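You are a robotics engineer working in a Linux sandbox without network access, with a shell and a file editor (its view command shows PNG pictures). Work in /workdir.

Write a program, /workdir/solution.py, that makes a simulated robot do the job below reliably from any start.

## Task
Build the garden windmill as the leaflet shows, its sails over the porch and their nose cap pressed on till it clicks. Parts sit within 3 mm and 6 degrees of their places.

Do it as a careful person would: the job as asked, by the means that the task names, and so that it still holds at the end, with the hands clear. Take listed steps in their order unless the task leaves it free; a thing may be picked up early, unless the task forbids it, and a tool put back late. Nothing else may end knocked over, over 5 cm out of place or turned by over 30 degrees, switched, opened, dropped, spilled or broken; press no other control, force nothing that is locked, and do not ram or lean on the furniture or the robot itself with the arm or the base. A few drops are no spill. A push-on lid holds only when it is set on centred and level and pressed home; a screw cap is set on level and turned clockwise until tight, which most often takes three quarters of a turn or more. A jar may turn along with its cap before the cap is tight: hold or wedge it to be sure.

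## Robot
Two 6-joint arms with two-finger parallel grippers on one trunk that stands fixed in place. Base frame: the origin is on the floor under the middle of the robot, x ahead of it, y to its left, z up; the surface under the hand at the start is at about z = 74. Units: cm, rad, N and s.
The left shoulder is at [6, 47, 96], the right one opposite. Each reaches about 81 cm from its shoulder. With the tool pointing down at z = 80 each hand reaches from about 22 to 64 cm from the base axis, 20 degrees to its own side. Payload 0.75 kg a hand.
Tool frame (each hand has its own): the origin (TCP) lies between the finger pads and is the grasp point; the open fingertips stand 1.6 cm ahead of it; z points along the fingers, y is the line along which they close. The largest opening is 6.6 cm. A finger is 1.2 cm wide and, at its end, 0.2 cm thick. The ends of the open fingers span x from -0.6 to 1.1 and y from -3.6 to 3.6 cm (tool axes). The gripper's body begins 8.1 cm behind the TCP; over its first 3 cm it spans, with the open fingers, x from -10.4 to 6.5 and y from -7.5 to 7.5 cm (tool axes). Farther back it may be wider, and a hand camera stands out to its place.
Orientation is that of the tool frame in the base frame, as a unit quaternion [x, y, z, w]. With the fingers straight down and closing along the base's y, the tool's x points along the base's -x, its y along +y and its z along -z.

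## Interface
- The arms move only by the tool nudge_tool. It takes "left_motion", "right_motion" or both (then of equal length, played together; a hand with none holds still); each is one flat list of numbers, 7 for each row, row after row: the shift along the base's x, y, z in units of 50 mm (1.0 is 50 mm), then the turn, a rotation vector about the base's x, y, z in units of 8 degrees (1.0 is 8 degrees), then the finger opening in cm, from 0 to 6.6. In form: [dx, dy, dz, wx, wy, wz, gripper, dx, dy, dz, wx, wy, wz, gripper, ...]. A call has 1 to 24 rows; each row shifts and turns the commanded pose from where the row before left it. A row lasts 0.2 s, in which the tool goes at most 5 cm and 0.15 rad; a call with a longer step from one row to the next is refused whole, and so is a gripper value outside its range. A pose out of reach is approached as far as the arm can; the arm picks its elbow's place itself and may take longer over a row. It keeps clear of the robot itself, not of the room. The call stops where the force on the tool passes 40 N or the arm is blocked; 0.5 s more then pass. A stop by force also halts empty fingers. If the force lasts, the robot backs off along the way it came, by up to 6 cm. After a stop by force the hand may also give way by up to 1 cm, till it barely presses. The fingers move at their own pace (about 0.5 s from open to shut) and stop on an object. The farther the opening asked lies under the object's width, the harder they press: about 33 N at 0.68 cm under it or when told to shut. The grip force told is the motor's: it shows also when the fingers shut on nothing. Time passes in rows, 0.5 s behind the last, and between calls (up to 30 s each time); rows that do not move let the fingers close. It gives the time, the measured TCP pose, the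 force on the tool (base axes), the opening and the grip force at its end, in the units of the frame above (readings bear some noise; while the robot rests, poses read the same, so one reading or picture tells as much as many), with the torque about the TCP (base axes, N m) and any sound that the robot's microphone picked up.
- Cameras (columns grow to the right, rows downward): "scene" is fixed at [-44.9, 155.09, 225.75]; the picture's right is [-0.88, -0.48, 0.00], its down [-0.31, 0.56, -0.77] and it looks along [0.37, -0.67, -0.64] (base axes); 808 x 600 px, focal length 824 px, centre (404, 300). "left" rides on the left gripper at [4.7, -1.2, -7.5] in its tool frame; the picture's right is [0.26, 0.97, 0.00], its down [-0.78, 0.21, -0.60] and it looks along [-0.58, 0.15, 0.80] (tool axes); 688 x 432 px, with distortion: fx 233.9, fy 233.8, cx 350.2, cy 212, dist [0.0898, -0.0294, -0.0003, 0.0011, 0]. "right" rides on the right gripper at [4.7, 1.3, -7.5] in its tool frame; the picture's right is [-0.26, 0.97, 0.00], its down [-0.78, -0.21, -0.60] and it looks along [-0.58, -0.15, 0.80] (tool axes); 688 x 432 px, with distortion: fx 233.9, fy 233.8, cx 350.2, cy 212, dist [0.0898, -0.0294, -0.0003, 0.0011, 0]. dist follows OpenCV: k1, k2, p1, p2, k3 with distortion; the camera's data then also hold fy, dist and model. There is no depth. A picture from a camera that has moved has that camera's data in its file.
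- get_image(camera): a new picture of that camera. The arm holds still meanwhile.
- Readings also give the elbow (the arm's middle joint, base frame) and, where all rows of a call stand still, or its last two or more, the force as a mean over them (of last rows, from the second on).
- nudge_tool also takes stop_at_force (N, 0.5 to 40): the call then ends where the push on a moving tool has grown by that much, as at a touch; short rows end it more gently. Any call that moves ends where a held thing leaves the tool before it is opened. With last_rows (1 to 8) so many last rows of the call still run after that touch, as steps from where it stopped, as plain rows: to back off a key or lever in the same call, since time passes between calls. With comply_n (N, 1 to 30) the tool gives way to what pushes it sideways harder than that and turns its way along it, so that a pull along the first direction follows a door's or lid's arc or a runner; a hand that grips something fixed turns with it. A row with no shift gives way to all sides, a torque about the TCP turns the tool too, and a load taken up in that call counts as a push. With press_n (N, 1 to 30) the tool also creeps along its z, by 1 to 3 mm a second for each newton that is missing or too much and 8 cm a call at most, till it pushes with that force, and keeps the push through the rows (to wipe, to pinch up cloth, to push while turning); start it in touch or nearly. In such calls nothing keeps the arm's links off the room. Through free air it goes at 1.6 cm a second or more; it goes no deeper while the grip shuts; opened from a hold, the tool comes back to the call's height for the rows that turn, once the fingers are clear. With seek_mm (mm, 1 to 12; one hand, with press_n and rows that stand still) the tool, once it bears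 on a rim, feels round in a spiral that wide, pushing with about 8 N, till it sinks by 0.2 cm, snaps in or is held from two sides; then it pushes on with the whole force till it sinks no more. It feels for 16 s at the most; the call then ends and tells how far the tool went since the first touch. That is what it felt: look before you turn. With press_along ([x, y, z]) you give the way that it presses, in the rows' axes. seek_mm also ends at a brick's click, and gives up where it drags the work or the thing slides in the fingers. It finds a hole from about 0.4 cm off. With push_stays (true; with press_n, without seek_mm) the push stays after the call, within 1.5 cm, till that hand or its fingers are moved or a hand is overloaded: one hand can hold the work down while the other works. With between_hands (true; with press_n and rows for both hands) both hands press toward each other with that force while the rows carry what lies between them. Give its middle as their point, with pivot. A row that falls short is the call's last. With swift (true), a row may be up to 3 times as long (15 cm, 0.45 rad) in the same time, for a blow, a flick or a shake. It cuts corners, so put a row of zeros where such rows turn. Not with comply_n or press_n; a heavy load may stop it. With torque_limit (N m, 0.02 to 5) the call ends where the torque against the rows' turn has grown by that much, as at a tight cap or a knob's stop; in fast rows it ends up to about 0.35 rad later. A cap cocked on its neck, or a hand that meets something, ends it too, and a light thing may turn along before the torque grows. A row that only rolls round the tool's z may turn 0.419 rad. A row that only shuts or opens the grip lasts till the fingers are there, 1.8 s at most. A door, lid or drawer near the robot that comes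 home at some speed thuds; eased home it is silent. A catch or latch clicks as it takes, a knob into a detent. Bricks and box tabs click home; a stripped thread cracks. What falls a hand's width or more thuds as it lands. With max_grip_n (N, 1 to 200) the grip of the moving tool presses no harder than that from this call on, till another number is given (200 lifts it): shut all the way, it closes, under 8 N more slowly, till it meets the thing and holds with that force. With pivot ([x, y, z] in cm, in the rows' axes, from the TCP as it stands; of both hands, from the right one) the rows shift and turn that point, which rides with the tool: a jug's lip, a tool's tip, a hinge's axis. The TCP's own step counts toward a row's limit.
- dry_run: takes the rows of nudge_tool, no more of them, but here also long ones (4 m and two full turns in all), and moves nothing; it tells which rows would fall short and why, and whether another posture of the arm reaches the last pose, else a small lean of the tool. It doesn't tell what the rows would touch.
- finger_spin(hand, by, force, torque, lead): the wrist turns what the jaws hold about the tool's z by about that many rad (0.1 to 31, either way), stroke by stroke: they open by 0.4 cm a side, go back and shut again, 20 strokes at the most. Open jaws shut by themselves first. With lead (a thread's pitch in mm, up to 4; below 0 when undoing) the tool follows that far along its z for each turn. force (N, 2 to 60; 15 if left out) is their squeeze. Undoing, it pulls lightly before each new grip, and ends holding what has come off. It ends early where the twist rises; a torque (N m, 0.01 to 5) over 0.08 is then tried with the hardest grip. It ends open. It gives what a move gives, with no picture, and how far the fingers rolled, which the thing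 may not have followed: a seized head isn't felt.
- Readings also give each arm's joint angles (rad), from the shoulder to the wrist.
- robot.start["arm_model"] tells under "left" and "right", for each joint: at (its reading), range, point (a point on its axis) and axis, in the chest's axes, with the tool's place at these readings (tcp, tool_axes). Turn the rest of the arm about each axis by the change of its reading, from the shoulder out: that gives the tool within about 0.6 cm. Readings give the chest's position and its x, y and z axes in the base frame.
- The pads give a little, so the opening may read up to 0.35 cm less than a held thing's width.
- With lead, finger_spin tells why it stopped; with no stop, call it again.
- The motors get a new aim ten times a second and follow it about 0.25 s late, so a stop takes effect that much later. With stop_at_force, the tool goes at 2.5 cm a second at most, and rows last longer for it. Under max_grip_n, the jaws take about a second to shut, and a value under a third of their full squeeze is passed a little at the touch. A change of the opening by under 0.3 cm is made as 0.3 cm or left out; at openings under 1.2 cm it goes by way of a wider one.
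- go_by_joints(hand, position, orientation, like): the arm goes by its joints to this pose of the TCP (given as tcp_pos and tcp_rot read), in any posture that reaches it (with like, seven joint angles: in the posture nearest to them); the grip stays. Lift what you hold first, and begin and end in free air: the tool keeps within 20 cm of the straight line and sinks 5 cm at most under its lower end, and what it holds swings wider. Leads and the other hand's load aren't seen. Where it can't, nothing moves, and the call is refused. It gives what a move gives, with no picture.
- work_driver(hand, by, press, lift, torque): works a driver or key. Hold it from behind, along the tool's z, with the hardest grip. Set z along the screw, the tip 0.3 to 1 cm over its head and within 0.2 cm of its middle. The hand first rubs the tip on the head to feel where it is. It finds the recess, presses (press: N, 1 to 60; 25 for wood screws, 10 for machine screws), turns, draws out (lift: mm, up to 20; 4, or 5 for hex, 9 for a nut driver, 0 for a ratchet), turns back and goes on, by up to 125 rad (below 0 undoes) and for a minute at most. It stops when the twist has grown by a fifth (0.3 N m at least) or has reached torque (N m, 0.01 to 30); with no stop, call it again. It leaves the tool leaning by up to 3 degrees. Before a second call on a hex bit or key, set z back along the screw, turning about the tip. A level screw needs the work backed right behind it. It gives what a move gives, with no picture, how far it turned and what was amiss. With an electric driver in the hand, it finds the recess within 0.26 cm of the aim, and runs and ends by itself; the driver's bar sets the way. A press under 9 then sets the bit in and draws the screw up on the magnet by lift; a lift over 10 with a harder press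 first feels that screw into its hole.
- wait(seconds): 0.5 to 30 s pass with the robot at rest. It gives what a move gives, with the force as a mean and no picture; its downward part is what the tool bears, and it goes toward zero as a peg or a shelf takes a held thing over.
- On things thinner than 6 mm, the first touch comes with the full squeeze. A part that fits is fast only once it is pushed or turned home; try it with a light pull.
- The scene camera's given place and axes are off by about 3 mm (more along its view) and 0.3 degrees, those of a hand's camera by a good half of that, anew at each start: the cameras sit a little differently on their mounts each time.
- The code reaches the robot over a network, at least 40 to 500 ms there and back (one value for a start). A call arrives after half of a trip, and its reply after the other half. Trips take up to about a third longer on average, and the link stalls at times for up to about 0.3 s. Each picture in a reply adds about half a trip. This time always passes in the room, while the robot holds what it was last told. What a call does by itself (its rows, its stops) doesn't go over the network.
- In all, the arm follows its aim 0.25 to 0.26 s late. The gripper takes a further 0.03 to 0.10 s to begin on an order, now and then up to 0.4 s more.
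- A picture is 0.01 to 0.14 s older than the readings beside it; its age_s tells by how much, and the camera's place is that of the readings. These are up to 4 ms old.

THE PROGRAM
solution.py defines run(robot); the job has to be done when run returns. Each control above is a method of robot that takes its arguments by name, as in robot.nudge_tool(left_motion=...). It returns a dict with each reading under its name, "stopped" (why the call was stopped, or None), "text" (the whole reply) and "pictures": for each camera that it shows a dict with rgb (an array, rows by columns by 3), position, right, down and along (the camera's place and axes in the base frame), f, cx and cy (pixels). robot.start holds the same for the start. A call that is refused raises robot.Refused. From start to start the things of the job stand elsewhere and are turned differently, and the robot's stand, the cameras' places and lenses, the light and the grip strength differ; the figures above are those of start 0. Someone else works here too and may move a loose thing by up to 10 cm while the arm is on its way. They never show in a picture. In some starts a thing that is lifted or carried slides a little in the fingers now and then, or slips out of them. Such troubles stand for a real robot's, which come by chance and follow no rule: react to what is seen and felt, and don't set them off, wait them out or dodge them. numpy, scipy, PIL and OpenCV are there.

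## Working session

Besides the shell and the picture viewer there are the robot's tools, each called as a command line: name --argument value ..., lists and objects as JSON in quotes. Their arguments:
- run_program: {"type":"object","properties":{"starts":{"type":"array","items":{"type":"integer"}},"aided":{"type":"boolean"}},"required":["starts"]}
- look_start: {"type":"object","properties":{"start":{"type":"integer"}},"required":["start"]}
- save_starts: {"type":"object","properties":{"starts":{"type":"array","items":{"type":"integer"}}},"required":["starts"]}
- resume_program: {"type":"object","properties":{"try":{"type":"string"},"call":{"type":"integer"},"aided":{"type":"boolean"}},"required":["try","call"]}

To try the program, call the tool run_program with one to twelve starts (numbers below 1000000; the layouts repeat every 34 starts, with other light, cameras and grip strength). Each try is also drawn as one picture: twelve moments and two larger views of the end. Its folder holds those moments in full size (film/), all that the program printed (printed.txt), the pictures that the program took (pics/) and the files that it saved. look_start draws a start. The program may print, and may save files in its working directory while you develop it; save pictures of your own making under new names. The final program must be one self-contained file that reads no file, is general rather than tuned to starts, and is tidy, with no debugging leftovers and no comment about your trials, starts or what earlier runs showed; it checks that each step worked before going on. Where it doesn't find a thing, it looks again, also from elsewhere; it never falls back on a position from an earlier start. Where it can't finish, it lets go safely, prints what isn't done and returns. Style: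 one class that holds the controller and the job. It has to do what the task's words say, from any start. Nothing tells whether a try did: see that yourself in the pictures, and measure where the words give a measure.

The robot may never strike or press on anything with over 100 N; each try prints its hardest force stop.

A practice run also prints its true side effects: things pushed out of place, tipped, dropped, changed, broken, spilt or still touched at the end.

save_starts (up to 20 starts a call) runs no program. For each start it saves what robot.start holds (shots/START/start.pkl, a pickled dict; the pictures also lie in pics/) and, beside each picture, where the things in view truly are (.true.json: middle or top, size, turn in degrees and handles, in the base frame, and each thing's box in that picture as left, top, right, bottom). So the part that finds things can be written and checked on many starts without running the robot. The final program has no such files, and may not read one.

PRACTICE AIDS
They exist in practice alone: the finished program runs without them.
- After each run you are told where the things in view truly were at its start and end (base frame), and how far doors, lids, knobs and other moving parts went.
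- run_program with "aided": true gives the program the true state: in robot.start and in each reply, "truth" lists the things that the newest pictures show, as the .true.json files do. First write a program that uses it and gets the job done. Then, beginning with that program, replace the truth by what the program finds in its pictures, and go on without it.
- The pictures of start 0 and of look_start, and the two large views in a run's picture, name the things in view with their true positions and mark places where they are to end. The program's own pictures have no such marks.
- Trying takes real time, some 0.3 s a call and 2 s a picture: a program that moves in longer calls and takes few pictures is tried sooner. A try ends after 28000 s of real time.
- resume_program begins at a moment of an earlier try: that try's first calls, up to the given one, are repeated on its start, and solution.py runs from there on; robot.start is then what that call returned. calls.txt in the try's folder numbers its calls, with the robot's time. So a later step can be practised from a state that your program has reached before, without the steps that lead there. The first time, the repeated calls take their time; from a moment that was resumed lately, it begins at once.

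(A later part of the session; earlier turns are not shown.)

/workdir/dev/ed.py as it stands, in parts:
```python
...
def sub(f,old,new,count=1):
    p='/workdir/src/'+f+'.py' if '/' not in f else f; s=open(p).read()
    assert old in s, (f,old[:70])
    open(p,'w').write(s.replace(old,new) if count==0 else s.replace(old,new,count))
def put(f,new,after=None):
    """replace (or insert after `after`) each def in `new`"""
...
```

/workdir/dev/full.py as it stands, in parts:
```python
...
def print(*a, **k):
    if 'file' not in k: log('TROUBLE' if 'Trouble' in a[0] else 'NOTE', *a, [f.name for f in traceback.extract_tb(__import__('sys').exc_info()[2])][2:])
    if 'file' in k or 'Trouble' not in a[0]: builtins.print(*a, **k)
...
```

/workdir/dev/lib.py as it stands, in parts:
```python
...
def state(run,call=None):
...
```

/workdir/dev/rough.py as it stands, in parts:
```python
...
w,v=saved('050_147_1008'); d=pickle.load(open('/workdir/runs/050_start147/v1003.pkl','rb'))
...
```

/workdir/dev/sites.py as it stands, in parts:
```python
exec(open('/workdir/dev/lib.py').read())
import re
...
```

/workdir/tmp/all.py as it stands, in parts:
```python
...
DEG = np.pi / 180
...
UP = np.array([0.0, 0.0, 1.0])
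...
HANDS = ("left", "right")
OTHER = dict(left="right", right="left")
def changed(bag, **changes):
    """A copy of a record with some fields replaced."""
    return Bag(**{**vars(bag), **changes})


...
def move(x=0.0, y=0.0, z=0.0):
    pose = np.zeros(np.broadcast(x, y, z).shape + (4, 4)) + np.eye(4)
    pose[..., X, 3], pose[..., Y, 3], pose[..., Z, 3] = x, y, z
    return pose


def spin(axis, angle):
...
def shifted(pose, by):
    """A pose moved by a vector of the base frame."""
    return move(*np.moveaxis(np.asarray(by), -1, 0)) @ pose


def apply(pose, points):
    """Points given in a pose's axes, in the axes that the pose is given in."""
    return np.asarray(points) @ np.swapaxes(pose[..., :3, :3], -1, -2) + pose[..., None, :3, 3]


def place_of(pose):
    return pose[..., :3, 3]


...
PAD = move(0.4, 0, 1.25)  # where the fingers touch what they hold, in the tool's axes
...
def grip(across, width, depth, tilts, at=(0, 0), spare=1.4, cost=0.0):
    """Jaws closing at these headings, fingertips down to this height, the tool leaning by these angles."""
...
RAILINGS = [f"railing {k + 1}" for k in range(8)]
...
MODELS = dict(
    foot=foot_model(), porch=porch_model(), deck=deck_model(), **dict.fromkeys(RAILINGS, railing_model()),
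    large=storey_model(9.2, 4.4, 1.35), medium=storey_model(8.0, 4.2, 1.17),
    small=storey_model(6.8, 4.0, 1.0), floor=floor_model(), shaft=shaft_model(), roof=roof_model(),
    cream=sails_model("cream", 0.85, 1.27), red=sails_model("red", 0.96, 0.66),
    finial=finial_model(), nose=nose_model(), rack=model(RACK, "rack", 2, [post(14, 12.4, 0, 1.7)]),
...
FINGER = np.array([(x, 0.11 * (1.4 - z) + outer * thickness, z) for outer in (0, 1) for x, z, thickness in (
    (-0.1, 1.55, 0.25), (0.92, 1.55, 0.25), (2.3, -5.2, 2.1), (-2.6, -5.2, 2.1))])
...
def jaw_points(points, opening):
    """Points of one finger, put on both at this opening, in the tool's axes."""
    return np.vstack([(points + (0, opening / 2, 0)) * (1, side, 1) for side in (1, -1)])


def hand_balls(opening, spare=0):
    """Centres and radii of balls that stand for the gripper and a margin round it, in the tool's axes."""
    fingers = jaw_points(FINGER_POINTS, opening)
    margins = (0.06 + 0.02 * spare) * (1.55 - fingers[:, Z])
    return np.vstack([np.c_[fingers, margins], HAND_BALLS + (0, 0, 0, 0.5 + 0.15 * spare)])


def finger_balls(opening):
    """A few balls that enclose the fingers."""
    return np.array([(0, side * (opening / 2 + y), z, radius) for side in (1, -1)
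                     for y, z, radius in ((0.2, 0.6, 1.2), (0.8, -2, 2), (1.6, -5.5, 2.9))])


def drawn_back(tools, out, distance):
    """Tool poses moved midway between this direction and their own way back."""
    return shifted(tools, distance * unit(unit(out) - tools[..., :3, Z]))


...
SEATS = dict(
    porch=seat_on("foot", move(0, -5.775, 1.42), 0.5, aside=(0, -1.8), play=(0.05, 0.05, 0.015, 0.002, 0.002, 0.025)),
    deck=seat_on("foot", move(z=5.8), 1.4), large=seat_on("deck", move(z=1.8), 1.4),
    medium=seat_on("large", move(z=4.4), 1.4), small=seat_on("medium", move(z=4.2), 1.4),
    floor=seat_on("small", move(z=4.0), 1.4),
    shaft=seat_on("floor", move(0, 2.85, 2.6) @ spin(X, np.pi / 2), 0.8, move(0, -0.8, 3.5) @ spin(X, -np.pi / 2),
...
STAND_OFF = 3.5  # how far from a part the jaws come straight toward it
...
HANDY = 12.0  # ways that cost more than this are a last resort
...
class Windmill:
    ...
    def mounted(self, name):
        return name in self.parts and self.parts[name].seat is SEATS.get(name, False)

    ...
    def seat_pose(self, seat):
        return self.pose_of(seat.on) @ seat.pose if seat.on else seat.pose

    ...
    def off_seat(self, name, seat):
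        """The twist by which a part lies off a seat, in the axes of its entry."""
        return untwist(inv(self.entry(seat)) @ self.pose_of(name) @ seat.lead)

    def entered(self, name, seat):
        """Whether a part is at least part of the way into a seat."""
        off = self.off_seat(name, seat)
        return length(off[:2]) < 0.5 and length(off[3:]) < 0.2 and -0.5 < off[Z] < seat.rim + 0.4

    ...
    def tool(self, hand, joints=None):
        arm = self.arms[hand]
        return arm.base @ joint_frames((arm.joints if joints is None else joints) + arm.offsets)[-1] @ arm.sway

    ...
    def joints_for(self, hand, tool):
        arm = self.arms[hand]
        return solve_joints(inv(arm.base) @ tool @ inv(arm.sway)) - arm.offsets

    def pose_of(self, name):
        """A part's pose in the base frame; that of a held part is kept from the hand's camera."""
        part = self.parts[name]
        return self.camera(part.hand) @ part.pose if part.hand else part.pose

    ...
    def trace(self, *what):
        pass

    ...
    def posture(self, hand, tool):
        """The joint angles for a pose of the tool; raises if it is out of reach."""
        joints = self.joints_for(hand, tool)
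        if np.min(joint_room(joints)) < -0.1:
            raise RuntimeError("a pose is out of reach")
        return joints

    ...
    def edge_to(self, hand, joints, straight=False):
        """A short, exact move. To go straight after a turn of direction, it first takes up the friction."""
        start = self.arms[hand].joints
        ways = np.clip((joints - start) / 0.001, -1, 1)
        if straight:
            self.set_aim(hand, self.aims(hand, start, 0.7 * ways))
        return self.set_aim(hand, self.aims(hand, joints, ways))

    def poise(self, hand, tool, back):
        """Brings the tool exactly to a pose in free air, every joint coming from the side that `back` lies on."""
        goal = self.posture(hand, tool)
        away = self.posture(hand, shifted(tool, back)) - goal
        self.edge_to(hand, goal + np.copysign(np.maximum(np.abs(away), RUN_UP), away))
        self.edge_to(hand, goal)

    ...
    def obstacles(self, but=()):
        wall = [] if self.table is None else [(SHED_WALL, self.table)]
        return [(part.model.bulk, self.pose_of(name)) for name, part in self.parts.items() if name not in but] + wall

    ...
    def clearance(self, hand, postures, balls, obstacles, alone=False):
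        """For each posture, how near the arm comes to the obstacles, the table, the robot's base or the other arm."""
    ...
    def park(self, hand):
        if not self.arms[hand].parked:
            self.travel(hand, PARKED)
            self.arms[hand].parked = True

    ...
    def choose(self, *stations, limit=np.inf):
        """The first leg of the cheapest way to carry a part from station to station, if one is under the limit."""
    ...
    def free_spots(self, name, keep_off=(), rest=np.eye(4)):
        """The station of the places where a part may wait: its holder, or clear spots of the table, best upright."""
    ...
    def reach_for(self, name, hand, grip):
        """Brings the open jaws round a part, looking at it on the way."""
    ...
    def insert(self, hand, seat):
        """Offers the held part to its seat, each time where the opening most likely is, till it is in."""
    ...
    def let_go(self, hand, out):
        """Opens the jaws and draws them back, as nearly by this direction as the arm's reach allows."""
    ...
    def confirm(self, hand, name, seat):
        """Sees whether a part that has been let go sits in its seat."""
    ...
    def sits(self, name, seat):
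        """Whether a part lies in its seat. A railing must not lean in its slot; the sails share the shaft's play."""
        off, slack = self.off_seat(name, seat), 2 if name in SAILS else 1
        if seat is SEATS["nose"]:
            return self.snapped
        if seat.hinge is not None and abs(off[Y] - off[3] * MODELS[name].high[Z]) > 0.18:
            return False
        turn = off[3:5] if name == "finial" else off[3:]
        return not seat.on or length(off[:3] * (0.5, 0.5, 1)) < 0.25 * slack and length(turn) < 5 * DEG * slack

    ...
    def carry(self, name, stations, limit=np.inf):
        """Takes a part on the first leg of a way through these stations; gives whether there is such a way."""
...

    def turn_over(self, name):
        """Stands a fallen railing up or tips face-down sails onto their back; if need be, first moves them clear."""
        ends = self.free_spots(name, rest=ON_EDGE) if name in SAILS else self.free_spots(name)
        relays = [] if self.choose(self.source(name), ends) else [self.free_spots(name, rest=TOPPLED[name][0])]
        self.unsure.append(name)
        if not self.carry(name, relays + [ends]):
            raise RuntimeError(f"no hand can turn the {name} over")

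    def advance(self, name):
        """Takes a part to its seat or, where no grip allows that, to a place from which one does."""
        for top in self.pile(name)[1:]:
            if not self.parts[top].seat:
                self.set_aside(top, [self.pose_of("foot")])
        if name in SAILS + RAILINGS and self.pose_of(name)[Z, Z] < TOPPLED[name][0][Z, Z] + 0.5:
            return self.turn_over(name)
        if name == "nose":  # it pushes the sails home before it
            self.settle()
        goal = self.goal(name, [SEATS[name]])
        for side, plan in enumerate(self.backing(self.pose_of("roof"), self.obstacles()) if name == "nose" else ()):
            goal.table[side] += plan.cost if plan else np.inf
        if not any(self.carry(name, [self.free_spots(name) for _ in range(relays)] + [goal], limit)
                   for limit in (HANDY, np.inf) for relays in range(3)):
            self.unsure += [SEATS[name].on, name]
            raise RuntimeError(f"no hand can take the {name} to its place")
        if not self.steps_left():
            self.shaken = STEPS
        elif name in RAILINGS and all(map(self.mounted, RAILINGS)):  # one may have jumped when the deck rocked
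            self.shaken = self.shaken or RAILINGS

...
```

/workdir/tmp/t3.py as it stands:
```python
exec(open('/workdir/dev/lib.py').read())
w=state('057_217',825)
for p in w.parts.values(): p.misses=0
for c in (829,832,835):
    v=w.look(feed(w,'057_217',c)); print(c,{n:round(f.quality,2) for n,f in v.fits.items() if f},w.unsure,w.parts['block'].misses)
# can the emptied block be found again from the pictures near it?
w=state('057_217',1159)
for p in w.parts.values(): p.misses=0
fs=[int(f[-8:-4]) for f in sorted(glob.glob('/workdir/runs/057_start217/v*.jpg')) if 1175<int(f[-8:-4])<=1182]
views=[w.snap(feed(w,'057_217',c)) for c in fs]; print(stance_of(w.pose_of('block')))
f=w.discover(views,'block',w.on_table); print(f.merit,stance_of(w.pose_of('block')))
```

```bash
cd /workdir && sed -n 1,30p src/b_models.py | cut -c1-140 | grep -v "^$" | head -30; grep -n "def grip" -A16 src/b_models.py; sed -n 1,62p src/e_belief.py; grep -n "def off_seat" -B22 -A32 src/e_belief.py; cat dev/tilt.py
```

```text
# ---------------------------------------------------------------- solid models
PAINTS = dict(
    table=(217, 177, 113), green=(96, 130, 93), brick=(235, 140, 100), slab=(188, 180, 152),
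    white=(295, 290, 262), pale=(278, 236, 150), thatch=(194, 160, 98), tar=(100, 92, 78),
    red=(250, 95, 70), cream=(255, 243, 197), yellow=(295, 238, 90), rack=(146, 111, 68),
    block=(195, 148, 92), iron=(80, 72, 62), plank=(228, 183, 107), door=(96, 130, 93), hole=(45, 40, 32),
    frame=(252, 248, 214), paper=(330, 330, 310))
SIDE_LIGHT = np.array([0.52, 0.46, 0.39])  # the light on an upright face, as a share of that on a level one
PAD = move(0.4, 0, 1.25)  # where the fingers touch what they hold, in the tool's axes
WIDEST = 6.6
BY_X, BY_Y = (90, 270), (0, 180)
LEANS = (0, 10, -10, 20, -20, 30, -30, 40, -40, 50, -50, 60, -60)
FLAT = (50, -50, 60, -60, 70, -70, 80, -80)
PRONE = move(0, 1.6, 0.25) @ spin(X, np.pi / 2)  # how a railing lies that has fallen over
def box(x0, x1, y0, y1, z0, z1):
    return np.array([(x, y, z) for x in (x0, x1) for y in (y0, y1) for z in (z0, z1)], float)
def post(width, depth, z0, z1):
    return box(-width / 2, width / 2, -depth / 2, depth / 2, z0, z1)
def stub(width, depth, z0, z1):
    """A post with a bevelled top."""
    return np.vstack([post(width, depth, z0, z1 - 0.22), post(width - 0.3, depth - 0.3, z0, z1)[1::2]])
94:def grip(across, width, depth, tilts, at=(0, 0), spare=1.4, cost=0.0):
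95-    """Jaws closing at these headings, fingertips down to this height, the tool leaning by these angles."""
96-    grips = []
97-    for heading in np.multiply(across, DEG):
98-        for tilt in np.multiply(tilts, DEG):
99-            pads = upright(*at, depth + 0.3 * np.cos(tilt) + 0.5 * abs(np.sin(tilt)), heading) @ spin(Y, np.pi + tilt)
100-            grips.append(Bag(pose=pads @ inv(PAD), width=width, skew=0, opening=min(width + spare, WIDEST),
101-                             cost=cost + (abs(tilt) - abs(tilts[0]) * DEG) ** 2))
102-    return grips
103-
104-
105-def cocking(grip, opening):
106-    """By how much a part must be turned between the jaws to keep them this far open."""
107-    angles = np.linspace(0, 0.7, 15)
108-    return np.interp(opening + 0.05, grip.width / np.cos(angles) + np.tan(angles), angles)
109-
110-
# ---------------------------------------------------------------- the job

def seat_on(base, pose, rim, lead=np.eye(4), aside=(0, 0), yields=False, hinge=None, drop=0, enough=0.25,
            play=(0.03, 0.03, 0.015, 0.002, 0.002, 0.016)):
    """A part's place on another.

    The part comes in against the z of `lead`, which are axes on it, from a start that may lie aside, and may first
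    touch `rim` short of its place. A base that yields gives way to a light push, maybe by tipping about the x of
    `hinge`. The part goes the last `drop` by its own weight, and counts as in from `enough` on. `play` is how loosely
    it sits.
    """
    return Bag(on=base, pose=pose, rim=rim, lead=lead, start=np.r_[aside, rim + 2], yields=yields, hinge=hinge,
               short=drop + 0.1 * yields, enough=enough, play=play)


def spot_at(pose):
    return seat_on(None, pose, 0.1, level_axes(pose), enough=0.45, play=(0.3, 0.3, 0.02, 0.002, 0.002, 0.05))


STOREYS = ["large", "medium", "small"]
FIXTURES = ["rack", "block", "leaflet"]
FITTINGS = ["porch", "finial"] + RAILINGS
STEPS = ["porch", "deck"] + RAILINGS + STOREYS + ["floor", "shaft", "roof", "cream", "red", "nose", "finial"]
SEATS = dict(
    porch=seat_on("foot", move(0, -5.775, 1.42), 0.5, aside=(0, -1.8), play=(0.05, 0.05, 0.015, 0.002, 0.002, 0.025)),
    deck=seat_on("foot", move(z=5.8), 1.4), large=seat_on("deck", move(z=1.8), 1.4),
    medium=seat_on("large", move(z=4.4), 1.4), small=seat_on("medium", move(z=4.2), 1.4),
    floor=seat_on("small", move(z=4.0), 1.4),
    shaft=seat_on("floor", move(0, 2.85, 2.6) @ spin(X, np.pi / 2), 0.8, move(0, -0.8, 3.5) @ spin(X, -np.pi / 2),
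                  play=(0.05, 0.05, 0.02, 0.006, 0.01, 0.015)),
    roof=seat_on("floor", move(z=1.8), 1.6, play=(0.06, 0.06, 0.02, 0.003, 0.003, 0.012)),
    cream=seat_on("shaft", move(z=7.6), 3.3, yields=True, play=(0.03, 0.03, 0.08, 0.03, 0.03, 0.03)),
    red=seat_on("shaft", upright(0, 0, 8.8, np.pi / 2), 2.1, yields=True, play=(0.03, 0.03, 0.08, 0.03, 0.03, 0.04)),
    finial=seat_on("roof", move(0, -0.1, 3.0), 1.1, drop=0.3, enough=0.55, play=(0.05, 0.05, 0.03, 0.03, 0.03, 0.03)),
    nose=seat_on("shaft", move(z=10.0), 0.9, yields=True, enough=0.45, play=(0.03, 0.03, 0.05, 0.02, 0.02, 0.02)),
    **{name: seat_on("deck", turn @ move(0, -7.7, 0.8), 0.77, yields=True, hinge=turn @ move(y=-4.8), enough=0.3,
                     play=(0.025, 0.025, 0.015, 0.02, 0.002, 0.008))
       for name, turn in zip(RAILINGS, spin(Z, np.arange(8) * np.pi / 4))})
HOLDERS = dict(
    shaft=seat_on("block", move(z=0.6), 2.6, play=(0.05, 0.05, 0.02, 0.025, 0.025, 0.03)),
    **{name: seat_on("rack", place, 0.7, play=(0.05, 0.03, 0.02, 0.01, 0.005, 0.01))
       for name, place in zip(RAILINGS, RACK_PLACES)})
# Parts that look nearly the same turned so many ways.
LOOKALIKES = dict(foot=4, deck=2, porch=2, floor=2, roof=2, large=2, medium=2, small=2)
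SEARCH_ORDER = ["red", "leaflet", "deck", "rack", "cream", "floor", *STOREYS, "roof", "block",
                "porch", "finial", "nose"]
# Where the left hand overlooks the table: x, y, heading and pitch. The right hand mirrors it.
OUTLOOKS = ((30, 13, -15, -5), (40, 13, -15, 4), (50, 14, -18, 17),
            (52, 38, -15, 15), (42, 42, -15, 3), (30, 42, -15, -5))
YARD = solid_set([(lathe(12, (21, 0), (21, 9)), "slab")], 50)  # the room that is kept free round the foot
SHED_WALL = solid_set([(box(-99, 99, -99, -TABLE_HALF[Y] - 4, 0, 99), "rack")], 99)

SCRAPE = np.array([1, 1, 8])  # how far the foot's sole slides for each unit of its x, y and yaw
DRAG = 8.0  # the push that slides the foot, in N
STAND_OFF = 3.5  # how far from a part the jaws come straight toward it
LIFT = 3.5
PATIENCE = 12  # failures at one step before the job is given up
FOUND, CLEAR = 0.25, 0.29  # the share of its edges by which a part counts as seen, and as seen clearly
SURE = 0.47  # the merit of a find that needs no second look
DETOUR = 2.0  # the cost of setting a part down on its way
HANDY = 12.0  # ways that cost more than this are a last resort

180-    def settle(self):
181-        """Takes the parts of the mill to have sunk back into their seats after a touch, each within its play."""
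182-        seats = {name: self.parts[name].seat for name in self.pile("foot") if self.parts[name].seat}
183-        offs = [self.off_seat(name, seat) * (1, 1, 0, 0, 0, 1) for name, seat in seats.items()]
184-        for (name, seat), off in zip(seats.items(), offs):
185-            self.seat(name, seat)
186-            kept = np.clip(off / seat.play, -1.5, 1.5) * seat.play
187-            self.parts[name].pose = self.entry(seat) @ twist(kept) @ inv(seat.lead)
188-
189-    def allow_lean(self, seat):
190-        """Allows that the parts under a seat have given way a little to a push."""
191-        for base in self.chain(seat.on):
192-            tilt = 0.01 if self.parts[base].seat else 0
193-            self.loosen(base, (0.02, 0.02, 0.04, tilt, tilt, 0.007))
194-
195-    def seat_pose(self, seat):
196-        return self.pose_of(seat.on) @ seat.pose if seat.on else seat.pose
197-
198-    def entry(self, seat):
199-        """Axes at the end of a part's way into a seat; z points back along that way."""
200-        return self.seat_pose(seat) @ seat.lead
201-
202:    def off_seat(self, name, seat):
203-        """The twist by which a part lies off a seat, in the axes of its entry."""
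204-        return untwist(inv(self.entry(seat)) @ self.pose_of(name) @ seat.lead)
205-
206-    def entered(self, name, seat):
207-        """Whether a part is at least part of the way into a seat."""
208-        off = self.off_seat(name, seat)
209-        return length(off[:2]) < 0.5 and length(off[3:]) < 0.2 and -0.5 < off[Z] < seat.rim + 0.4
210-
211-    def upset_of(self, name):
212-        """The part at the bottom of those that bear this one, and how it may have been disturbed."""
213-        base = self.chain(name)[-1]
214-        return {base: (JOLT if self.parts[base].on else NUDGE, level_axes(self.pose_of(base)))}
215-
216-    def set_joints(self, hand, joints):
217-        """Notes a new posture; the part of the arm's error that depends on posture fades with the change."""
218-        arm, slot = self.arms[hand], self.slots[hand, "sway"]
219-        kept = np.exp(-length(joints - arm.joints) / 0.6)
220-        arm.joints, arm.sway = joints, twist(kept * untwist(arm.sway))
221-        self.tie((hand, "sway"), (1 - kept ** 2) * np.diag(np.square(ARM_DOUBTS["sway"])),
222-                 kept * np.eye(len(self.doubt))[slot])
223-
224-    def tool(self, hand, joints=None):
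225-        arm = self.arms[hand]
226-        return arm.base @ joint_frames((arm.joints if joints is None else joints) + arm.offsets)[-1] @ arm.sway
227-
228-    def camera(self, hand, joints=None):
229-        return self.tool(hand, joints) @ self.arms[hand].mount
230-
231-    def joints_for(self, hand, tool):
232-        arm = self.arms[hand]
233-        return solve_joints(inv(arm.base) @ tool @ inv(arm.sway)) - arm.offsets
234-

_run = run
def run(robot):
    w = begin(robot)
    try:
        w.build(); save(w, 'end')
        rng = np.random.default_rng(); count = 0
        for n in rng.permutation(RAILINGS) if not w.steps_left() else ():
            n = str(n); st = w.station(n, w.pose_of(n)[None]); plan = w.choose(st, st)
            if plan and count < 2:
                count += 1; hand, a = plan.hand, rng.choice([-0.15, 0.15]); log('TILT', n, a, plan.grip.width, plan.grip.pose[Z, X])
                w.park(OTHER[hand]); w.reach_for(n, hand, plan.grip); w.shut(n, hand)
                P = w.pose_of(n) @ move(z=.4); w.edge_to(hand, w.posture(hand, P @ move(z=.03) @ spin(X, a) @ inv(P) @ w.tool(hand)), True); w.let_go(hand, UP)
        if count:
            w.shaken, w.failures = STEPS, []
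            w.build()
    except Exception as e: log('FAIL', e, traceback.format_exc()[-900:]); w.leave()
    save(w, 'end')
```

```bash
cd /workdir && cat dev/ed.py && grep -n "def spin" -A12 src/a_geom.py && grep -n "def shifted" -A8 src/a_geom.py && grep -n "def apply" -A5 src/a_geom.py && grep -n "def pile" -B8 -A6 src/e_belief.py && grep -n "MODELS.values\|MODELS.items\|in MODELS" src/*.py
```

```text
import re
def sub(f,old,new,count=1):
    p='/workdir/src/'+f+'.py' if '/' not in f else f; s=open(p).read()
    assert old in s, (f,old[:70])
    open(p,'w').write(s.replace(old,new) if count==0 else s.replace(old,new,count))
def put(f,new,after=None):
    """replace (or insert after `after`) each def in `new`"""
    p='/workdir/src/'+f+'.py'; s=open(p).read()
    ind=re.match(r'\n*( *)',new).group(1)
    def span(name):
        m=re.search(r'^(%s@\w+\n)?%sdef %s\(.*?(?=^%s\S|^\S|\Z)'%(ind,ind,name,ind),s,re.S|re.M)
        return m and m.span()
    for m in re.finditer(r'^(?:%s@\w+\n)?%sdef (\w+)\(.*?(?=^%s\S|\Z)'%(ind,ind,ind),new,re.S|re.M):
        name=m.group(1); body=m.group(0).rstrip()+('\n\n' if ind else '\n\n\n'); sp=span(name)
        if sp: s=s[:sp[0]]+body+s[sp[1]:]
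        else:
            e=span(after)[1] if after else len(s); s=s[:e]+body+s[e:]
        after=name
    open(p,'w').write(s)
def drop(f,name,ind='    '):
    p='/workdir/src/'+f+'.py'; s=open(p).read()
    m=re.search(r'^(%s@\w+\n)?%sdef %s\(.*?(?=^%s\S|^\S|\Z)'%(ind,ind,name,ind),s,re.S|re.M)
    open(p,'w').write(s[:m.start()]+s[m.end():])
38:def spin(axis, angle):
39-    pose = np.zeros(np.shape(angle) + (4, 4)) + np.eye(4)
40-    a, b = (axis + 1) % 3, (axis + 2) % 3
41-    pose[..., a, a] = pose[..., b, b] = np.cos(angle)
42-    pose[..., b, a] = np.sin(angle)
43-    pose[..., a, b] = -pose[..., b, a]
44-    return pose
45-
46-
47-def upright(x, y, z, yaw):
48-    return move(x, y, z) @ spin(Z, yaw)
49-
50-
51:def shifted(pose, by):
52-    """A pose moved by a vector of the base frame."""
53-    return move(*np.moveaxis(np.asarray(by), -1, 0)) @ pose
54-
55-
56-def apply(pose, points):
57-    """Points given in a pose's axes, in the axes that the pose is given in."""
58-    return np.asarray(points) @ np.swapaxes(pose[..., :3, :3], -1, -2) + pose[..., None, :3, 3]
59-
56:def apply(pose, points):
57-    """Points given in a pose's axes, in the axes that the pose is given in."""
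58-    return np.asarray(points) @ np.swapaxes(pose[..., :3, :3], -1, -2) + pose[..., None, :3, 3]
59-
60-
61-def place_of(pose):
120-
121-    def loosen(self, name, spread, axes=np.eye(4)):
122-        """Allows that a part, with what rests on it, has moved by about this much, in axes given from its own."""
123-        root = np.zeros((len(self.doubt), 6))
124-        for other in self.pile(name):
125-            root[self.slots[other]] = adjoint(inv(self.pose_of(other)) @ self.pose_of(name) @ axes) * spread
126-        self.doubt += root @ root.T
127-
128:    def pile(self, name):
129-        """A part and all that rests on it."""
130-        return [name] + [top for other, part in self.parts.items() if part.on == name for top in self.pile(other)]
131-
132-    def pass_to(self, name, hand):
133-        """Takes a part to ride with this hand from now on, or with none."""
134-        part, pose, motion = self.parts[name], self.pose_of(name), self.part_motion(name)
src/g_plan.py:207:                                    for seat in [HOLDERS[name]] + slots for like in MODELS[name].likes])
```

```bash
cd /workdir && cat > tmp/e1.py <<'EOF'
import sys; sys.path.insert(0,'/workdir/dev')
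from ed import *
put('c_arm','''
def prods(top, face):
    """Poses of shut jaws whose tips dip just behind the top of a wall, PROD short of touching its face from +y."""
    along, heading, pitch, roll = np.mgrid[-1.6:2:1.6, 0:360:30, 10:60:15, -90:91:45].reshape(4, -1)
    edges, grips = jaw_points(np.vstack(np.linspace(FINGER[[4, 5]], FINGER[[7, 6]], 150)), 0), []
    turns = spin(Z, heading * DEG) @ spin(Y, np.pi - pitch * DEG) @ spin(Z, roll * DEG)
    for x, turn, points in zip(along, turns, apply(turns, edges)):
        level = points[:, Z].min() + 0.55
        dipped = points[points[:, Z] < level]
        pose = shifted(turn, (x - dipped[:, X].mean(), face + PROD - dipped[:, Y].min(), top - level))
        grips.append(Bag(pose=pose, width=0, skew=0, opening=0, cost=0.2 * abs(x) + 3 * (1 + turn[Z, Z])))
    return grips
''', after='finger_balls')
sub('b_models','''WIDEST = 6.6
''','''WIDEST = 6.6
PROD = 0.9  # how far shut fingertips go to push a railing upright
''')
sub('e_belief','''# Parts that look nearly''','''MODELS["rail"] = Bag(bulk=MODELS[RAILINGS[0]].bulk, grips=prods(3.2, 0.25))  # a railing as it is pushed upright
# Parts that look nearly''')
put('h_job','''
    def lean(self, name, seat):
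        """How far a railing's top stands off the middle of its slot."""
        off = self.off_seat(name, seat)
        return off[Y] - off[3] * MODELS[name].high[Z]
''', after='confirm')
sub('h_job','abs(off[Y] - off[3] * MODELS[name].high[Z]) > 0.18','abs(self.lean(name, seat)) > 0.18')
put('h_job','''
    def straighten(self, name):
        """Pushes a railing that leans in its slot upright with the shut fingertips; gives whether a hand can."""
        seat = SEATS[name]
        side = seat.pose @ spin(Z, np.pi * (self.lean(name, seat) < 0))
        station = self.station("rail", (self.pose_of("deck") @ side)[None], obstacles=self.obstacles(), spare=1)
        station.table += self.random.random(station.table.shape) * 0.5 * self.failures.count(name)
        plan = self.choose(station, station)
        if plan:
            self.trace("prod", name, self.lean(name, seat), plan.hand, plan.cost, plan.grip.pose[:3, Z], plan.grip.pose[:3, Y])
            self.park(OTHER[plan.hand])
            self.unsure.append(name)
            self.reach_for("deck", plan.hand, changed(plan.grip, pose=side @ plan.grip.pose))
            slot = self.pose_of("deck") @ side
            self.poise(plan.hand, slot @ move(y=-PROD) @ plan.grip.pose, 0.5 * slot[:3, Y])
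            self.trace("prodded", place_of(inv(slot) @ self.tool(plan.hand) @ PAD) - place_of(plan.grip.pose @ PAD))
            self.edge_to(plan.hand, self.posture(plan.hand, slot @ plan.grip.pose), True)
            self.let_go(plan.hand, UP)
            self.confirm(plan.hand, name, seat)
            self.unsure.remove(name)
        return bool(plan)
''', after='turn_over')
sub('h_job','''        if not any(self.carry(name, [self.free_spots(name) for _ in range(relays)] + [goal], limit)
                   for limit in (HANDY, np.inf) for relays in range(3)):
''','''        tries = (self.carry(name, [self.free_spots(name) for _ in range(relays)] + [goal], limit)
                 for limit in (HANDY, np.inf) for relays in range(3))
        leans = name in RAILINGS and self.entered(name, SEATS[name]) and self.off_seat(name, SEATS[name])[Z] < 0.2
        if not (leans and self.mounted("large") and self.straighten(name) or any(tries)):
''')
EOF
python tmp/e1.py && cat > tmp/t1.py <<'EOF'
exec(open('/workdir/dev/lib.py').read())
for r in ['061_%d'%k for k in range(261,273)]+['058_232']:
    try: w=state(r)
    except Exception as e: print(r,e); continue
    out=[]; t=time.time()
    for n in RAILINGS:
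        for s in (0,np.pi):
            st=w.station('rail',(w.seat_pose(SEATS[n])@spin(Z,s))[None],obstacles=w.obstacles(),spare=1)
            p=w.choose(st,st)
            out.append('%s%d/%.1f'%(p.hand[0],round(np.arccos(-p.grip.pose[Z,Z])/DEG),p.cost) if p else '--')
    print(r,' '.join(out),round(time.time()-t))
EOF
timeout 560 python tmp/t1.py
```

```text
061_261 -- r40/0.8 l55/1.9 r40/0.9 l40/0.8 l25/0.3 l25/0.6 l10/0.1 l40/0.9 l25/0.3 l25/0.3 r10/0.1 r40/0.8 r25/0.3 r40/1.1 r40/0.8 10
061_262 -- r40/0.8 -- r40/0.7 -- -- l40/1.7 r10/0.3 r40/0.9 r25/0.3 r25/0.6 r10/0.1 r40/0.7 r25/0.3 r40/1.0 r40/1.0 10
061_263 -- r40/0.9 -- r40/0.8 -- l55/2.3 l40/1.1 l25/0.5 l40/0.9 l25/0.3 l25/0.4 l10/0.1 r40/0.8 r25/0.3 r55/1.9 r40/1.1 9
061_264 -- r40/0.7 l55/2.1 r40/0.8 l40/0.8 l25/0.5 l25/0.4 l10/0.1 l40/0.9 l25/0.3 l25/0.4 l10/0.1 r40/0.8 r25/0.3 r40/1.1 r40/1.0 7
061_265 -- r25/0.5 -- r40/0.8 l40/1.1 l40/1.2 l25/0.5 l10/0.2 l40/0.8 l25/0.3 l25/0.7 l10/0.1 r40/0.9 r25/0.4 -- r40/1.1 9
061_266 -- r40/0.7 l55/1.9 r40/0.8 l40/1.1 l25/0.4 l25/0.4 l10/0.1 r40/0.9 l25/0.3 l25/0.4 r10/0.1 r40/0.8 r25/0.3 r40/1.0 r40/0.8 8
061_267 -- r40/0.7 r55/1.7 r40/0.7 r40/1.1 r25/0.4 r25/0.4 r10/0.1 r40/0.8 r25/0.3 r40/1.2 r25/0.7 -- l55/2.0 -- r40/1.0 10
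061_268 -- r40/1.1 -- r40/0.8 l55/3.3 l40/1.4 l40/0.9 l25/0.4 l40/0.9 l25/0.3 l25/0.6 l10/0.1 r40/0.8 r25/0.3 r40/1.2 r40/1.3 10
061_269 -- r40/1.0 -- r40/0.8 l40/1.1 l40/1.2 l25/0.6 l10/0.2 l40/0.8 l25/0.3 l25/0.7 l10/0.1 r40/1.0 r25/0.4 r55/2.8 r40/1.2 10
061_270 -- r40/1.0 l55/2.0 r40/0.9 l40/0.8 l25/0.4 l25/0.3 l10/0.1 l40/0.8 l25/0.3 l25/0.8 l10/0.2 l40/1.3 l25/0.6 -- r40/1.2 11
061_271 -- r40/1.0 -- r40/0.8 -- -- l40/1.2 l25/0.7 l40/0.8 l25/0.4 l25/0.8 l10/0.1 l55/1.7 l25/0.6 -- l40/0.9 9
061_272 -- r40/1.0 -- r40/0.7 l40/1.1 l40/1.2 l25/0.6 l10/0.2 l40/0.8 l25/0.3 l25/0.7 l10/0.1 r40/0.8 r25/0.3 r40/1.2 r40/1.2 10
058_232 -- r40/0.8 l55/1.8 r40/0.8 l40/0.9 l25/0.4 l25/0.4 l10/0.1 r40/0.8 r25/0.3 r25/0.5 r10/0.1 r40/0.8 r25/0.3 r55/1.7 r40/0.7 8
```

```bash
cd /workdir && cat > tmp/t2.py <<'EOF'
exec(open('/workdir/dev/lib.py').read())
def prods2(top, face, PROD, dip):
    along, heading, pitch, roll = np.mgrid[-2.2:3:2.2, 0:360:15, 35:76:10, -90:91:30].reshape(4, -1)
    edges, grips = jaw_points(np.vstack(np.linspace(FINGER[[4, 5]], FINGER[[7, 6]], 150)), 0), []
    turns = spin(Z, heading * DEG) @ spin(Y, np.pi - pitch * DEG) @ spin(Z, roll * DEG)
    for x, turn, points,h,p,r in zip(along, turns, apply(turns, edges),heading,pitch,roll):
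        level = points[:, Z].min() + dip
        dipped = points[points[:, Z] < level]
        if np.ptp(dipped[:,:2],axis=0).max()>2.6: continue
        pose = shifted(turn, (x - dipped[dipped[:,Y].argmin(), X], face + PROD - dipped[:, Y].min(), top - level))
        grips.append(Bag(pose=pose, width=0, skew=0, opening=0, cost=0.2 * abs(x) + 3 * (1 + turn[Z, Z]),tag='x%.0f h%d p%d r%d'%(x,h,p,r)))
    return grips
MODELS['rail'].grips=prods2(3.2,.25,.75,.45); print(len(MODELS['rail'].grips))
for r in ['061_%d'%k for k in (261,262,263,265,267,268,271)]:
    w=state(r); out=[]; t=time.time()
    for n in [RAILINGS[k] for k in (0,1,2,6,7)]:
        st=w.station('rail',(w.seat_pose(SEATS[n]))[None],out=float(sys.argv[1])*UP-float(sys.argv[2])*w.seat_pose(SEATS[n])[:3,Y],obstacles=w.obstacles(),spare=0)
        p=w.choose(st,st)
        out.append('%s %s /%.1f'%(p.hand[0],p.grip.tag,p.cost) if p else '--')
    print(r,' | '.join(out),round(time.time()-t))
EOF
(timeout 560 python tmp/t2.py 3.5 0 > tmp/o1.txt &  timeout 560 python tmp/t2.py 1 1 > tmp/o2.txt; wait); cat tmp/o1.txt tmp/o2.txt
```

```text
1560
061_261 -- | l x2 h165 p45 r-90 /1.4 | l x0 h120 p35 r-90 /0.7 | r x0 h30 p35 r-90 /0.6 | r x-2 h0 p45 r-90 /1.4 5
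061_262 -- | -- | l x2 h180 p65 r0 /5.9 | r x0 h45 p35 r-90 /0.6 | r x-2 h0 p45 r-90 /1.3 8
061_263 -- | -- | l x2 h180 p45 r-90 /1.7 | r x0 h60 p35 r-90 /0.6 | r x-2 h15 p45 r-90 /1.4 7
061_265 r x2 h90 p45 r-60 /3.6 | r x-2 h30 p55 r30 /2.3 | l x0 h165 p45 r-90 /1.0 | r x0 h60 p35 r-90 /0.8 | r x-2 h0 p45 r90 /1.6 6
061_267 -- | r x2 h180 p45 r90 /1.5 | r x0 h150 p35 r90 /0.6 | r x-2 h0 p45 r-90 /2.8 | -- 8
061_268 -- | -- | l x2 h180 p35 r-90 /1.2 | r x0 h75 p35 r-60 /0.6 | r x-2 h15 p45 r90 /1.4 7
061_271 r x2 h90 p45 r-60 /2.8 | -- | l x2 h180 p45 r-90 /3.1 | l x-2 h15 p35 r-90 /1.1 | l x-2 h345 p55 r0 /2.8 9
1560
061_261 -- | l x2 h180 p45 r-90 /1.8 | l x0 h120 p35 r-90 /0.7 | r x0 h30 p35 r-90 /0.6 | r x-2 h0 p45 r-90 /1.4 6
061_262 -- | -- | r x2 h180 p35 r90 /2.3 | r x0 h45 p35 r-90 /0.6 | r x-2 h0 p45 r-90 /1.3 7
061_263 -- | -- | l x2 h180 p35 r90 /1.6 | r x0 h60 p35 r-90 /0.6 | r x-2 h15 p45 r-90 /1.4 6
061_265 r x2 h90 p45 r-60 /3.6 | r x-2 h30 p55 r30 /2.2 | l x0 h165 p45 r-90 /1.0 | r x0 h60 p35 r-90 /0.7 | r x-2 h0 p45 r90 /1.6 6
061_267 -- | r x2 h180 p45 r90 /1.5 | r x0 h150 p35 r90 /0.6 | r x-2 h0 p35 r-90 /3.4 | -- 8
061_268 -- | -- | l x2 h180 p35 r-90 /1.2 | r x0 h75 p35 r-60 /0.6 | r x-2 h15 p45 r90 /1.4 7
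061_271 r x2 h90 p45 r-60 /2.8 | r x-2 h30 p55 r30 /4.3 | l x2 h180 p45 r-90 /4.6 | l x-2 h0 p35 r-90 /1.0 | l x-2 h345 p55 r0 /2.8 9
```

```bash
cd /workdir && sed -n 1,13p tmp/t2.py > tmp/t3.py && cat >> tmp/t3.py <<'EOF'
w=state('061_262')
for n in RAILINGS[:2]:
    st=w.station('rail',(w.seat_pose(SEATS[n]))[None],obstacles=w.obstacles(),spare=0)
    names=list(w.parts)+['wall']; res=[]
    for h,k,g in zip(*np.nonzero(np.isfinite(st.table))):
        G=st.thing.grips[g]; hand=HANDS[h]
        Q=w.joints_for(hand,drawn_back(st.tools[k,g],st.out,np.array([0,.4,1])[:,None]*STAND_OFF))
        c=w.clearance(hand,Q,hand_balls(0),st.obstacles,True); res.append((c[0],c,hand,G,Q))
    for _,c,hand,G,Q in sorted(res,key=lambda r:-r[0])[:10]:
        d={n:w.clearance(hand,Q,hand_balls(0),[o],True) for n,o in zip(names,st.obstacles)}
        print(n,hand,G.tag,c,[min(d,key=lambda n:d[n][i]) for i in range(3)])
EOF
timeout 500 python tmp/t3.py
```

```text
1560
railing 1 right x2 h105 p45 r90 [0.1  0.25 0.86] ['red', 'red', 'red']
railing 1 right x2 h90 p55 r30 [0.1  0.42 0.75] ['railing 1', 'red', 'red']
railing 1 right x2 h120 p55 r90 [0.05 0.64 1.26] ['railing 2', 'cream', 'cream']
railing 1 right x2 h105 p55 r90 [0.05 0.99 1.35] ['railing 2', 'railing 1', 'nose']
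railing 1 right x2 h105 p55 r-90 [0.05 0.58 0.9 ] ['railing 2', 'nose', 'nose']
railing 1 right x2 h75 p55 r30 [ 0.   -0.09  0.62] ['red', 'nose', 'red']
railing 1 right x2 h105 p65 r0 [0.   0.73 1.8 ] ['railing 1', 'nose', 'nose']
railing 1 right x2 h120 p65 r0 [0.   0.92 1.89] ['railing 1', 'medium', 'nose']
railing 1 right x2 h135 p65 r0 [-0.    0.68  1.  ] ['railing 1', 'cream', 'cream']
railing 1 right x2 h120 p55 r-60 [-0.04  0.25  0.77] ['railing 1', 'red', 'red']
railing 2 right x-2 h30 p55 r30 [0.2  0.58 0.63] ['railing 2', 'red', 'nose']
railing 2 right x0 h90 p55 r-90 [ 0.16 -0.41 -0.13] ['railing 2', 'cream', 'cream']
railing 2 right x-2 h45 p55 r30 [0.15 0.8  1.25] ['railing 2', 'nose', 'red']
railing 2 right x-2 h60 p55 r30 [0.09 0.7  0.97] ['railing 2', 'red', 'red']
railing 2 right x0 h75 p55 r-90 [0.04 0.83 1.01] ['large', 'large', 'cream']
railing 2 right x-2 h60 p55 r-90 [0.04 0.01 0.93] ['nose', 'nose', 'nose']
railing 2 right x-2 h60 p65 r0 [0.01 0.69 1.35] ['railing 1', 'nose', 'red']
railing 2 right x0 h90 p65 r0 [-0.03  0.5   1.05] ['cream', 'cream', 'cream']
railing 2 right x0 h75 p55 r90 [-0.03  0.43  0.88] ['large', 'cream', 'cream']
railing 2 right x0 h75 p65 r0 [-0.04  0.82  1.88] ['large', 'medium', 'cream']
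```

```bash
cd /workdir && sed -n 1,12p tmp/t2.py > tmp/t3.py && cat >> tmp/t3.py <<'EOF'
MODELS['rail'].grips=prods2(3.2,.25,float(sys.argv[1]),float(sys.argv[2])); print(len(MODELS['rail'].grips))
for r in ['061_%d'%k for k in range(261,273)]:
    w=state(r); out=[]; t=time.time()
    for n in [RAILINGS[k] for k in (0,1,2,7)]:
        st=w.station('rail',(w.seat_pose(SEATS[n]))[None],obstacles=w.obstacles([n]),spare=0)
        p=w.choose(st,st)
        out.append('%s %s /%.1f'%(p.hand[0],p.grip.tag,p.cost) if p else '--')
    print(r,' | '.join(out),round(time.time()-t))
EOF
(timeout 560 python tmp/t3.py .75 .35 > tmp/o1.txt &  timeout 560 python tmp/t3.py .6 .35 > tmp/o2.txt; wait); cat tmp/o1.txt tmp/o2.txt
```

```text
1728
061_261 r x2 h90 p55 r30 /1.9 | l x2 h165 p45 r-90 /1.4 | l x0 h120 p35 r-90 /0.7 | r x-2 h0 p45 r-90 /1.4 3
061_262 r x2 h105 p55 r30 /1.7 | r x-2 h60 p55 r30 /1.7 | r x2 h180 p35 r-90 /2.2 | r x0 h15 p55 r-90 /1.3 4
061_263 r x2 h105 p45 r90 /1.4 | r x-2 h60 p55 r30 /1.8 | l x2 h180 p35 r-90 /1.6 | r x-2 h15 p45 r-90 /1.4 3
061_264 r x2 h90 p55 r30 /1.8 | l x2 h195 p45 r-90 /1.5 | l x0 h135 p35 r-90 /0.8 | r x0 h15 p55 r-90 /1.4 3
061_265 r x2 h90 p55 r30 /1.8 | r x-2 h60 p55 r30 /1.8 | l x0 h150 p35 r-90 /0.9 | r x-2 h15 p45 r-90 /1.5 4
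061_266 r x2 h90 p55 r30 /1.8 | l x2 h180 p45 r-90 /1.6 | l x0 h135 p35 r-90 /0.7 | r x0 h15 p55 r-90 /1.3 3
061_267 r x2 h120 p45 r-60 /1.4 | r x2 h180 p45 r90 /1.5 | r x0 h150 p35 r90 /0.6 | -- 4
061_268 r x2 h105 p55 r30 /1.8 | r x-2 h60 p55 r30 /1.8 | l x2 h180 p35 r-90 /1.2 | r x-2 h15 p45 r-90 /1.4 4
061_269 r x2 h90 p55 r30 /1.9 | r x-2 h60 p55 r30 /1.8 | l x0 h150 p35 r-90 /1.0 | r x-2 h15 p45 r-90 /1.5 4
061_270 r x2 h105 p55 r30 /1.8 | l x2 h180 p45 r-90 /1.7 | l x0 h135 p35 r-90 /0.7 | l x-2 h30 p45 r90 /1.4 3
061_271 r x2 h90 p55 r30 /2.6 | r x-2 h60 p55 r30 /1.9 | l x2 h195 p65 r0 /2.6 | l x-2 h345 p65 r0 /2.5 7
061_272 r x2 h105 p55 r30 /1.8 | r x-2 h60 p55 r30 /1.8 | l x0 h165 p45 r-90 /1.1 | r x-2 h15 p45 r-90 /1.4 4
1728
061_261 r x2 h90 p55 r30 /1.9 | l x2 h165 p45 r-90 /1.4 | l x0 h120 p35 r-90 /0.7 | r x-2 h0 p45 r-90 /1.4 3
061_262 r x2 h105 p55 r30 /1.7 | r x-2 h60 p55 r30 /1.7 | r x2 h180 p35 r-90 /2.2 | r x-2 h0 p45 r-90 /1.3 4
061_263 r x2 h90 p55 r30 /1.8 | r x-2 h60 p55 r30 /1.8 | l x2 h180 p35 r-90 /1.7 | r x-2 h15 p45 r-90 /1.4 3
061_264 r x2 h90 p55 r30 /1.8 | r x-2 h30 p55 r30 /1.8 | l x0 h135 p35 r-90 /0.8 | r x-2 h15 p45 r-90 /1.4 3
061_265 r x2 h105 p55 r30 /1.8 | r x-2 h60 p55 r30 /1.8 | l x0 h150 p35 r-90 /1.0 | r x-2 h15 p45 r-90 /1.5 4
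061_266 r x2 h90 p55 r30 /1.8 | l x2 h180 p45 r-90 /1.6 | l x0 h135 p35 r-90 /0.7 | r x-2 h0 p45 r-90 /1.4 3
061_267 r x2 h120 p45 r-60 /1.3 | r x-2 h60 p45 r-60 /1.4 | r x0 h150 p35 r90 /0.6 | -- 4
061_268 r x2 h105 p55 r30 /1.8 | r x-2 h60 p55 r30 /1.8 | l x2 h180 p35 r-90 /1.2 | r x-2 h30 p45 r-90 /1.4 4
061_269 r x2 h105 p55 r30 /1.8 | r x-2 h60 p55 r30 /1.8 | l x0 h165 p45 r-90 /1.1 | r x-2 h30 p45 r-90 /1.4 3
061_270 r x2 h105 p55 r30 /1.8 | l x2 h180 p45 r-90 /1.7 | l x0 h135 p35 r-90 /0.7 | r x-2 h30 p45 r-90 /1.5 4
061_271 r x2 h105 p55 r30 /1.9 | r x-2 h60 p55 r30 /1.9 | l x2 h195 p65 r0 /2.6 | l x-2 h330 p55 r0 /1.9 5
061_272 r x2 h105 p55 r30 /1.8 | r x-2 h60 p55 r30 /1.8 | l x0 h165 p45 r-90 /1.1 | r x-2 h30 p45 r-90 /1.4 3
```

```bash
cd /workdir && cat > tmp/e2.py <<'EOF'
import sys; sys.path.insert(0,'/workdir/dev')
from ed import *
put('c_arm','''
def prods(top, face):
    """Poses of shut jaws whose tips dip just behind the top of a railing, PROD short of touching its face from +y."""
    heading, pitch, roll = np.mgrid[0:360:15, 15:66:10, -90:91:30].reshape(3, -1) * DEG
    edges, grips = jaw_points(np.vstack(np.linspace(FINGER[[4, 5]], FINGER[[7, 6]], 150)), 0), []
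    for turn in spin(Z, heading) @ spin(Y, np.pi - pitch) @ spin(Z, roll):
        points = apply(turn, edges)
        level = points[:, Z].min() + 0.35
        touch, higher = (points[np.where(points[:, Z] < z, points[:, Y], 9).argmin()] for z in (level, level + 0.2))
        cost = 3 * (1 + turn[Z, Z]) + 2 * (touch - higher)[Y]  # a sloping finger touches at a less certain place
        grips += [Bag(pose=shifted(turn, (x - touch[X], face + PROD - touch[Y], top - level)), width=0, skew=0,
                      opening=0, cost=cost + 0.2 * abs(x)) for x in (-2.2, 0, 2.2) if cost < 3.5]
    return grips
''')
sub('b_models','PROD = 0.9 ','PROD = 0.75 ')
sub('h_job','''(self.pose_of("deck") @ side)[None], obstacles=self.obstacles(), spare=1)''','''(self.pose_of("deck") @ side)[None], obstacles=self.obstacles([name]))''')
EOF
python tmp/e2.py && sed -i 's/obstacles=w.obstacles(),spare=1/obstacles=w.obstacles([n])/; s/range(261,273)/range(261,273,2)/' tmp/t1.py && time python -c "
exec(open('/workdir/dev/lib.py').read()); t=time.time(); print(len(prods(3.2,.25)), time.time()-t)" && timeout 560 python tmp/t1.py; cat dev/mock.py | head -80
```

```text
2880 0.04161262512207031
061_261 r55/3.4 r45/0.9 l45/2.0 r45/1.0 l25/1.2 l15/0.3 l25/0.8 l15/0.2 l35/1.1 l15/0.3 r25/0.8 r15/0.2 r35/1.0 r25/0.4 r45/1.6 r35/0.6 21
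061_263 r45/2.3 r45/0.9 r55/3.1 r45/1.0 l35/1.9 l45/1.8 l35/1.3 l25/0.5 l25/1.2 l15/0.2 l25/0.8 l15/0.2 r25/1.2 r25/0.4 r45/1.7 r45/1.0 20
061_265 r55/3.3 r45/0.9 l55/2.5 r45/1.0 l25/1.4 l35/0.9 l25/1.0 l15/0.2 l25/1.1 l15/0.3 l35/1.0 l15/0.2 l25/1.2 l25/0.3 r45/1.9 r45/1.0 24
061_267 r45/2.2 r45/0.9 r45/1.6 r35/0.6 r35/1.0 r25/0.5 r25/0.7 r15/0.2 r35/1.1 r15/0.2 r25/1.3 r15/0.5 r45/3.0 l55/1.6 -- l45/1.0 23
061_269 r55/3.4 r45/0.9 l55/2.7 r45/1.0 l35/1.4 l35/0.9 l25/1.0 l15/0.3 l35/1.1 l15/0.3 l35/1.0 l15/0.2 l25/1.2 l25/0.3 r45/1.9 r45/1.0 23
061_271 r45/3.6 r45/0.9 r55/3.3 r45/1.0 l65/2.8 r55/2.0 l35/1.6 l25/0.6 l35/1.2 l15/0.2 l25/0.8 l15/0.2 l25/1.3 l25/0.5 l65/2.7 r45/1.0 21
058_232 r55/3.3 r45/0.9 l45/1.8 r35/0.7 l25/1.2 l25/0.4 l25/0.8 l15/0.2 r25/1.1 l15/0.3 r25/0.7 r15/0.2 r35/1.0 r25/0.4 r45/1.5 r35/0.6 20
"""mock.py LAYOUT... : runs solution.py's run() on a kinematic stand-in, no vision, no physics"""
import os; os.environ.setdefault('OPENBLAS_NUM_THREADS','1')
import sys,pickle,glob,time
L=pickle.load(open('/workdir/tmp/layouts.pkl','rb'))
def go(s):
    d='/workdir/runs/mock_start%d'%s; os.makedirs(d,exist_ok=True); os.chdir(d)
    for f in glob.glob('*'): os.remove(f)
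    G={}; exec(compile(open('/workdir/solution.py').read(),'/workdir/solution.py','exec'),G); globals().update({k:v for k,v in G.items() if k not in('L','go','print')})
    W=G['Windmill']; start=pickle.load(open(f'/workdir/shots/{s}/start.pkl','rb')); box=Bag(grip=None,n=0,seat=None)
    class Robot:
        class Refused(Exception): pass
        def __init__(r):
            r.start=start; r.q={h:np.delete(start['arm_model'][h]['at'],2)*JOINT_SIGNS[h] for h in HANDS}; r.aim=dict(r.q); r.w=dict.fromkeys(HANDS,6.6)
        def to(r,h,aim):
            r.aim[h]=aim
            for _ in range(4): q=r.q[h]; r.q[h]=np.clip(q,aim-(box.w.aims(h,q,1)-q),aim-(box.w.aims(h,q,-1)-q))
        def reply(r):
            box.n+=1; o=dict(stopped=None,text='click' if length(box.w.arms['left'].push[:3])>15 else 'time')
            for h in HANDS: o.update({h+'_joint angles':np.insert(r.q[h]*JOINT_SIGNS[h],2,0),h+'_tcp_pos':place_of(SHOULDERS[h]@joint_frames(r.q[h])[-1]),h+'_grip_width':r.w[h],h+'_wrist_force':[0]*3,h+'_moment':[0]*3})
            return o
        def nudge_tool(r,**k):
            for h in HANDS:
                rows=np.reshape(k.get(h+'_motion',[]),(-1,7)); assert len(rows)<=24
                for row in rows:
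                    assert length(row[:3])<=1 and length(row[3:6])*8*DEG<=.15 and 0<=row[6]<=6.6,row
                    p=joint_frames(r.aim[h])[-1]; p[:3,3]+=row[:3]*5; p[:3,:3]=Rotation.from_rotvec(row[3:6]*8*DEG).as_matrix()@p[:3,:3]
                    r.to(h,solve_joints(p)); r.w[h]=row[6] or (r.w[h] if box.w.arms[h].load else box.grip.width-.1)
            return r.reply()
        def go_by_joints(r,hand,like,**k):
            q0=r.q[hand]; r.to(hand,np.delete(like,2)*JOINT_SIGNS[hand]); w=box.w
            if box.seat:
                z0,z1=[(inv(w.entry(box.seat))@w.tool(hand,q)@w.hold(hand)@box.seat.lead)[Z,3] for q in (q0,r.q[hand])]
                if z1<0: r.q[hand]=q0+(r.q[hand]-q0)*max(z0,0)/(max(z0,0)-z1)
            return r.reply()
        def wait(r,**k): return r.reply()
    def take_stock(w):
        box.w=w; P,w.table=L[s]
        for n,(p,on) in P.items(): w.enter(n,p,[.05]*3+[.005]*3); w.parts[n].on=on
        if 'nose' not in P: w.enter('nose',upright(30,-30,TABLE,0),[.05]*6)
        for n in RAILINGS+['shaft']: w.parts[n].seat=HOLDERS[n]
        for h in HANDS: w.arms[h].view=develop(start['pictures'][h]); w.arms[h].view.hand=h
    def look(w,hand,**k): box.n+=1; G['R'].n+=1; return Bag(found=list(w.parts),fits={},pose=w.camera(hand))
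    reach=W.reach_for
    def reach_for(w,name,hand,grip,*a): box.grip=grip; return reach(w,name,hand,grip,*a)
    low=W.lower
    def lower(w,hand,seat,*a):
        box.seat=seat
        try: return low(w,hand,seat,*a)
        finally: box.seat=None
    W.lower=lower
    W.take_stock,W.look,W.reach_for=take_stock,look,reach_for
    import io,contextlib
    t=time.time()
    with contextlib.redirect_stdout(io.StringIO()): G['run'](Robot())
    pass; text=open('log.txt').read()
    print(s,'calls',box.n,'%.0fs'%(time.time()-t),'carries',text.count(' plan '),'slides',text.count(' slide '),'missing',[n for n in STEPS if not box.w.mounted(n)][-4:],[l[:170] for l in text.split('\n') if 'FAIL' in l or 'TROUBLE' in l or 'Error' in l][:2],text.count('TROUBLE'),flush=True)
for s in sys.argv[1:]: go(int(s))
real	0m0.604s
user	0m0.555s
sys	0m0.048s
```

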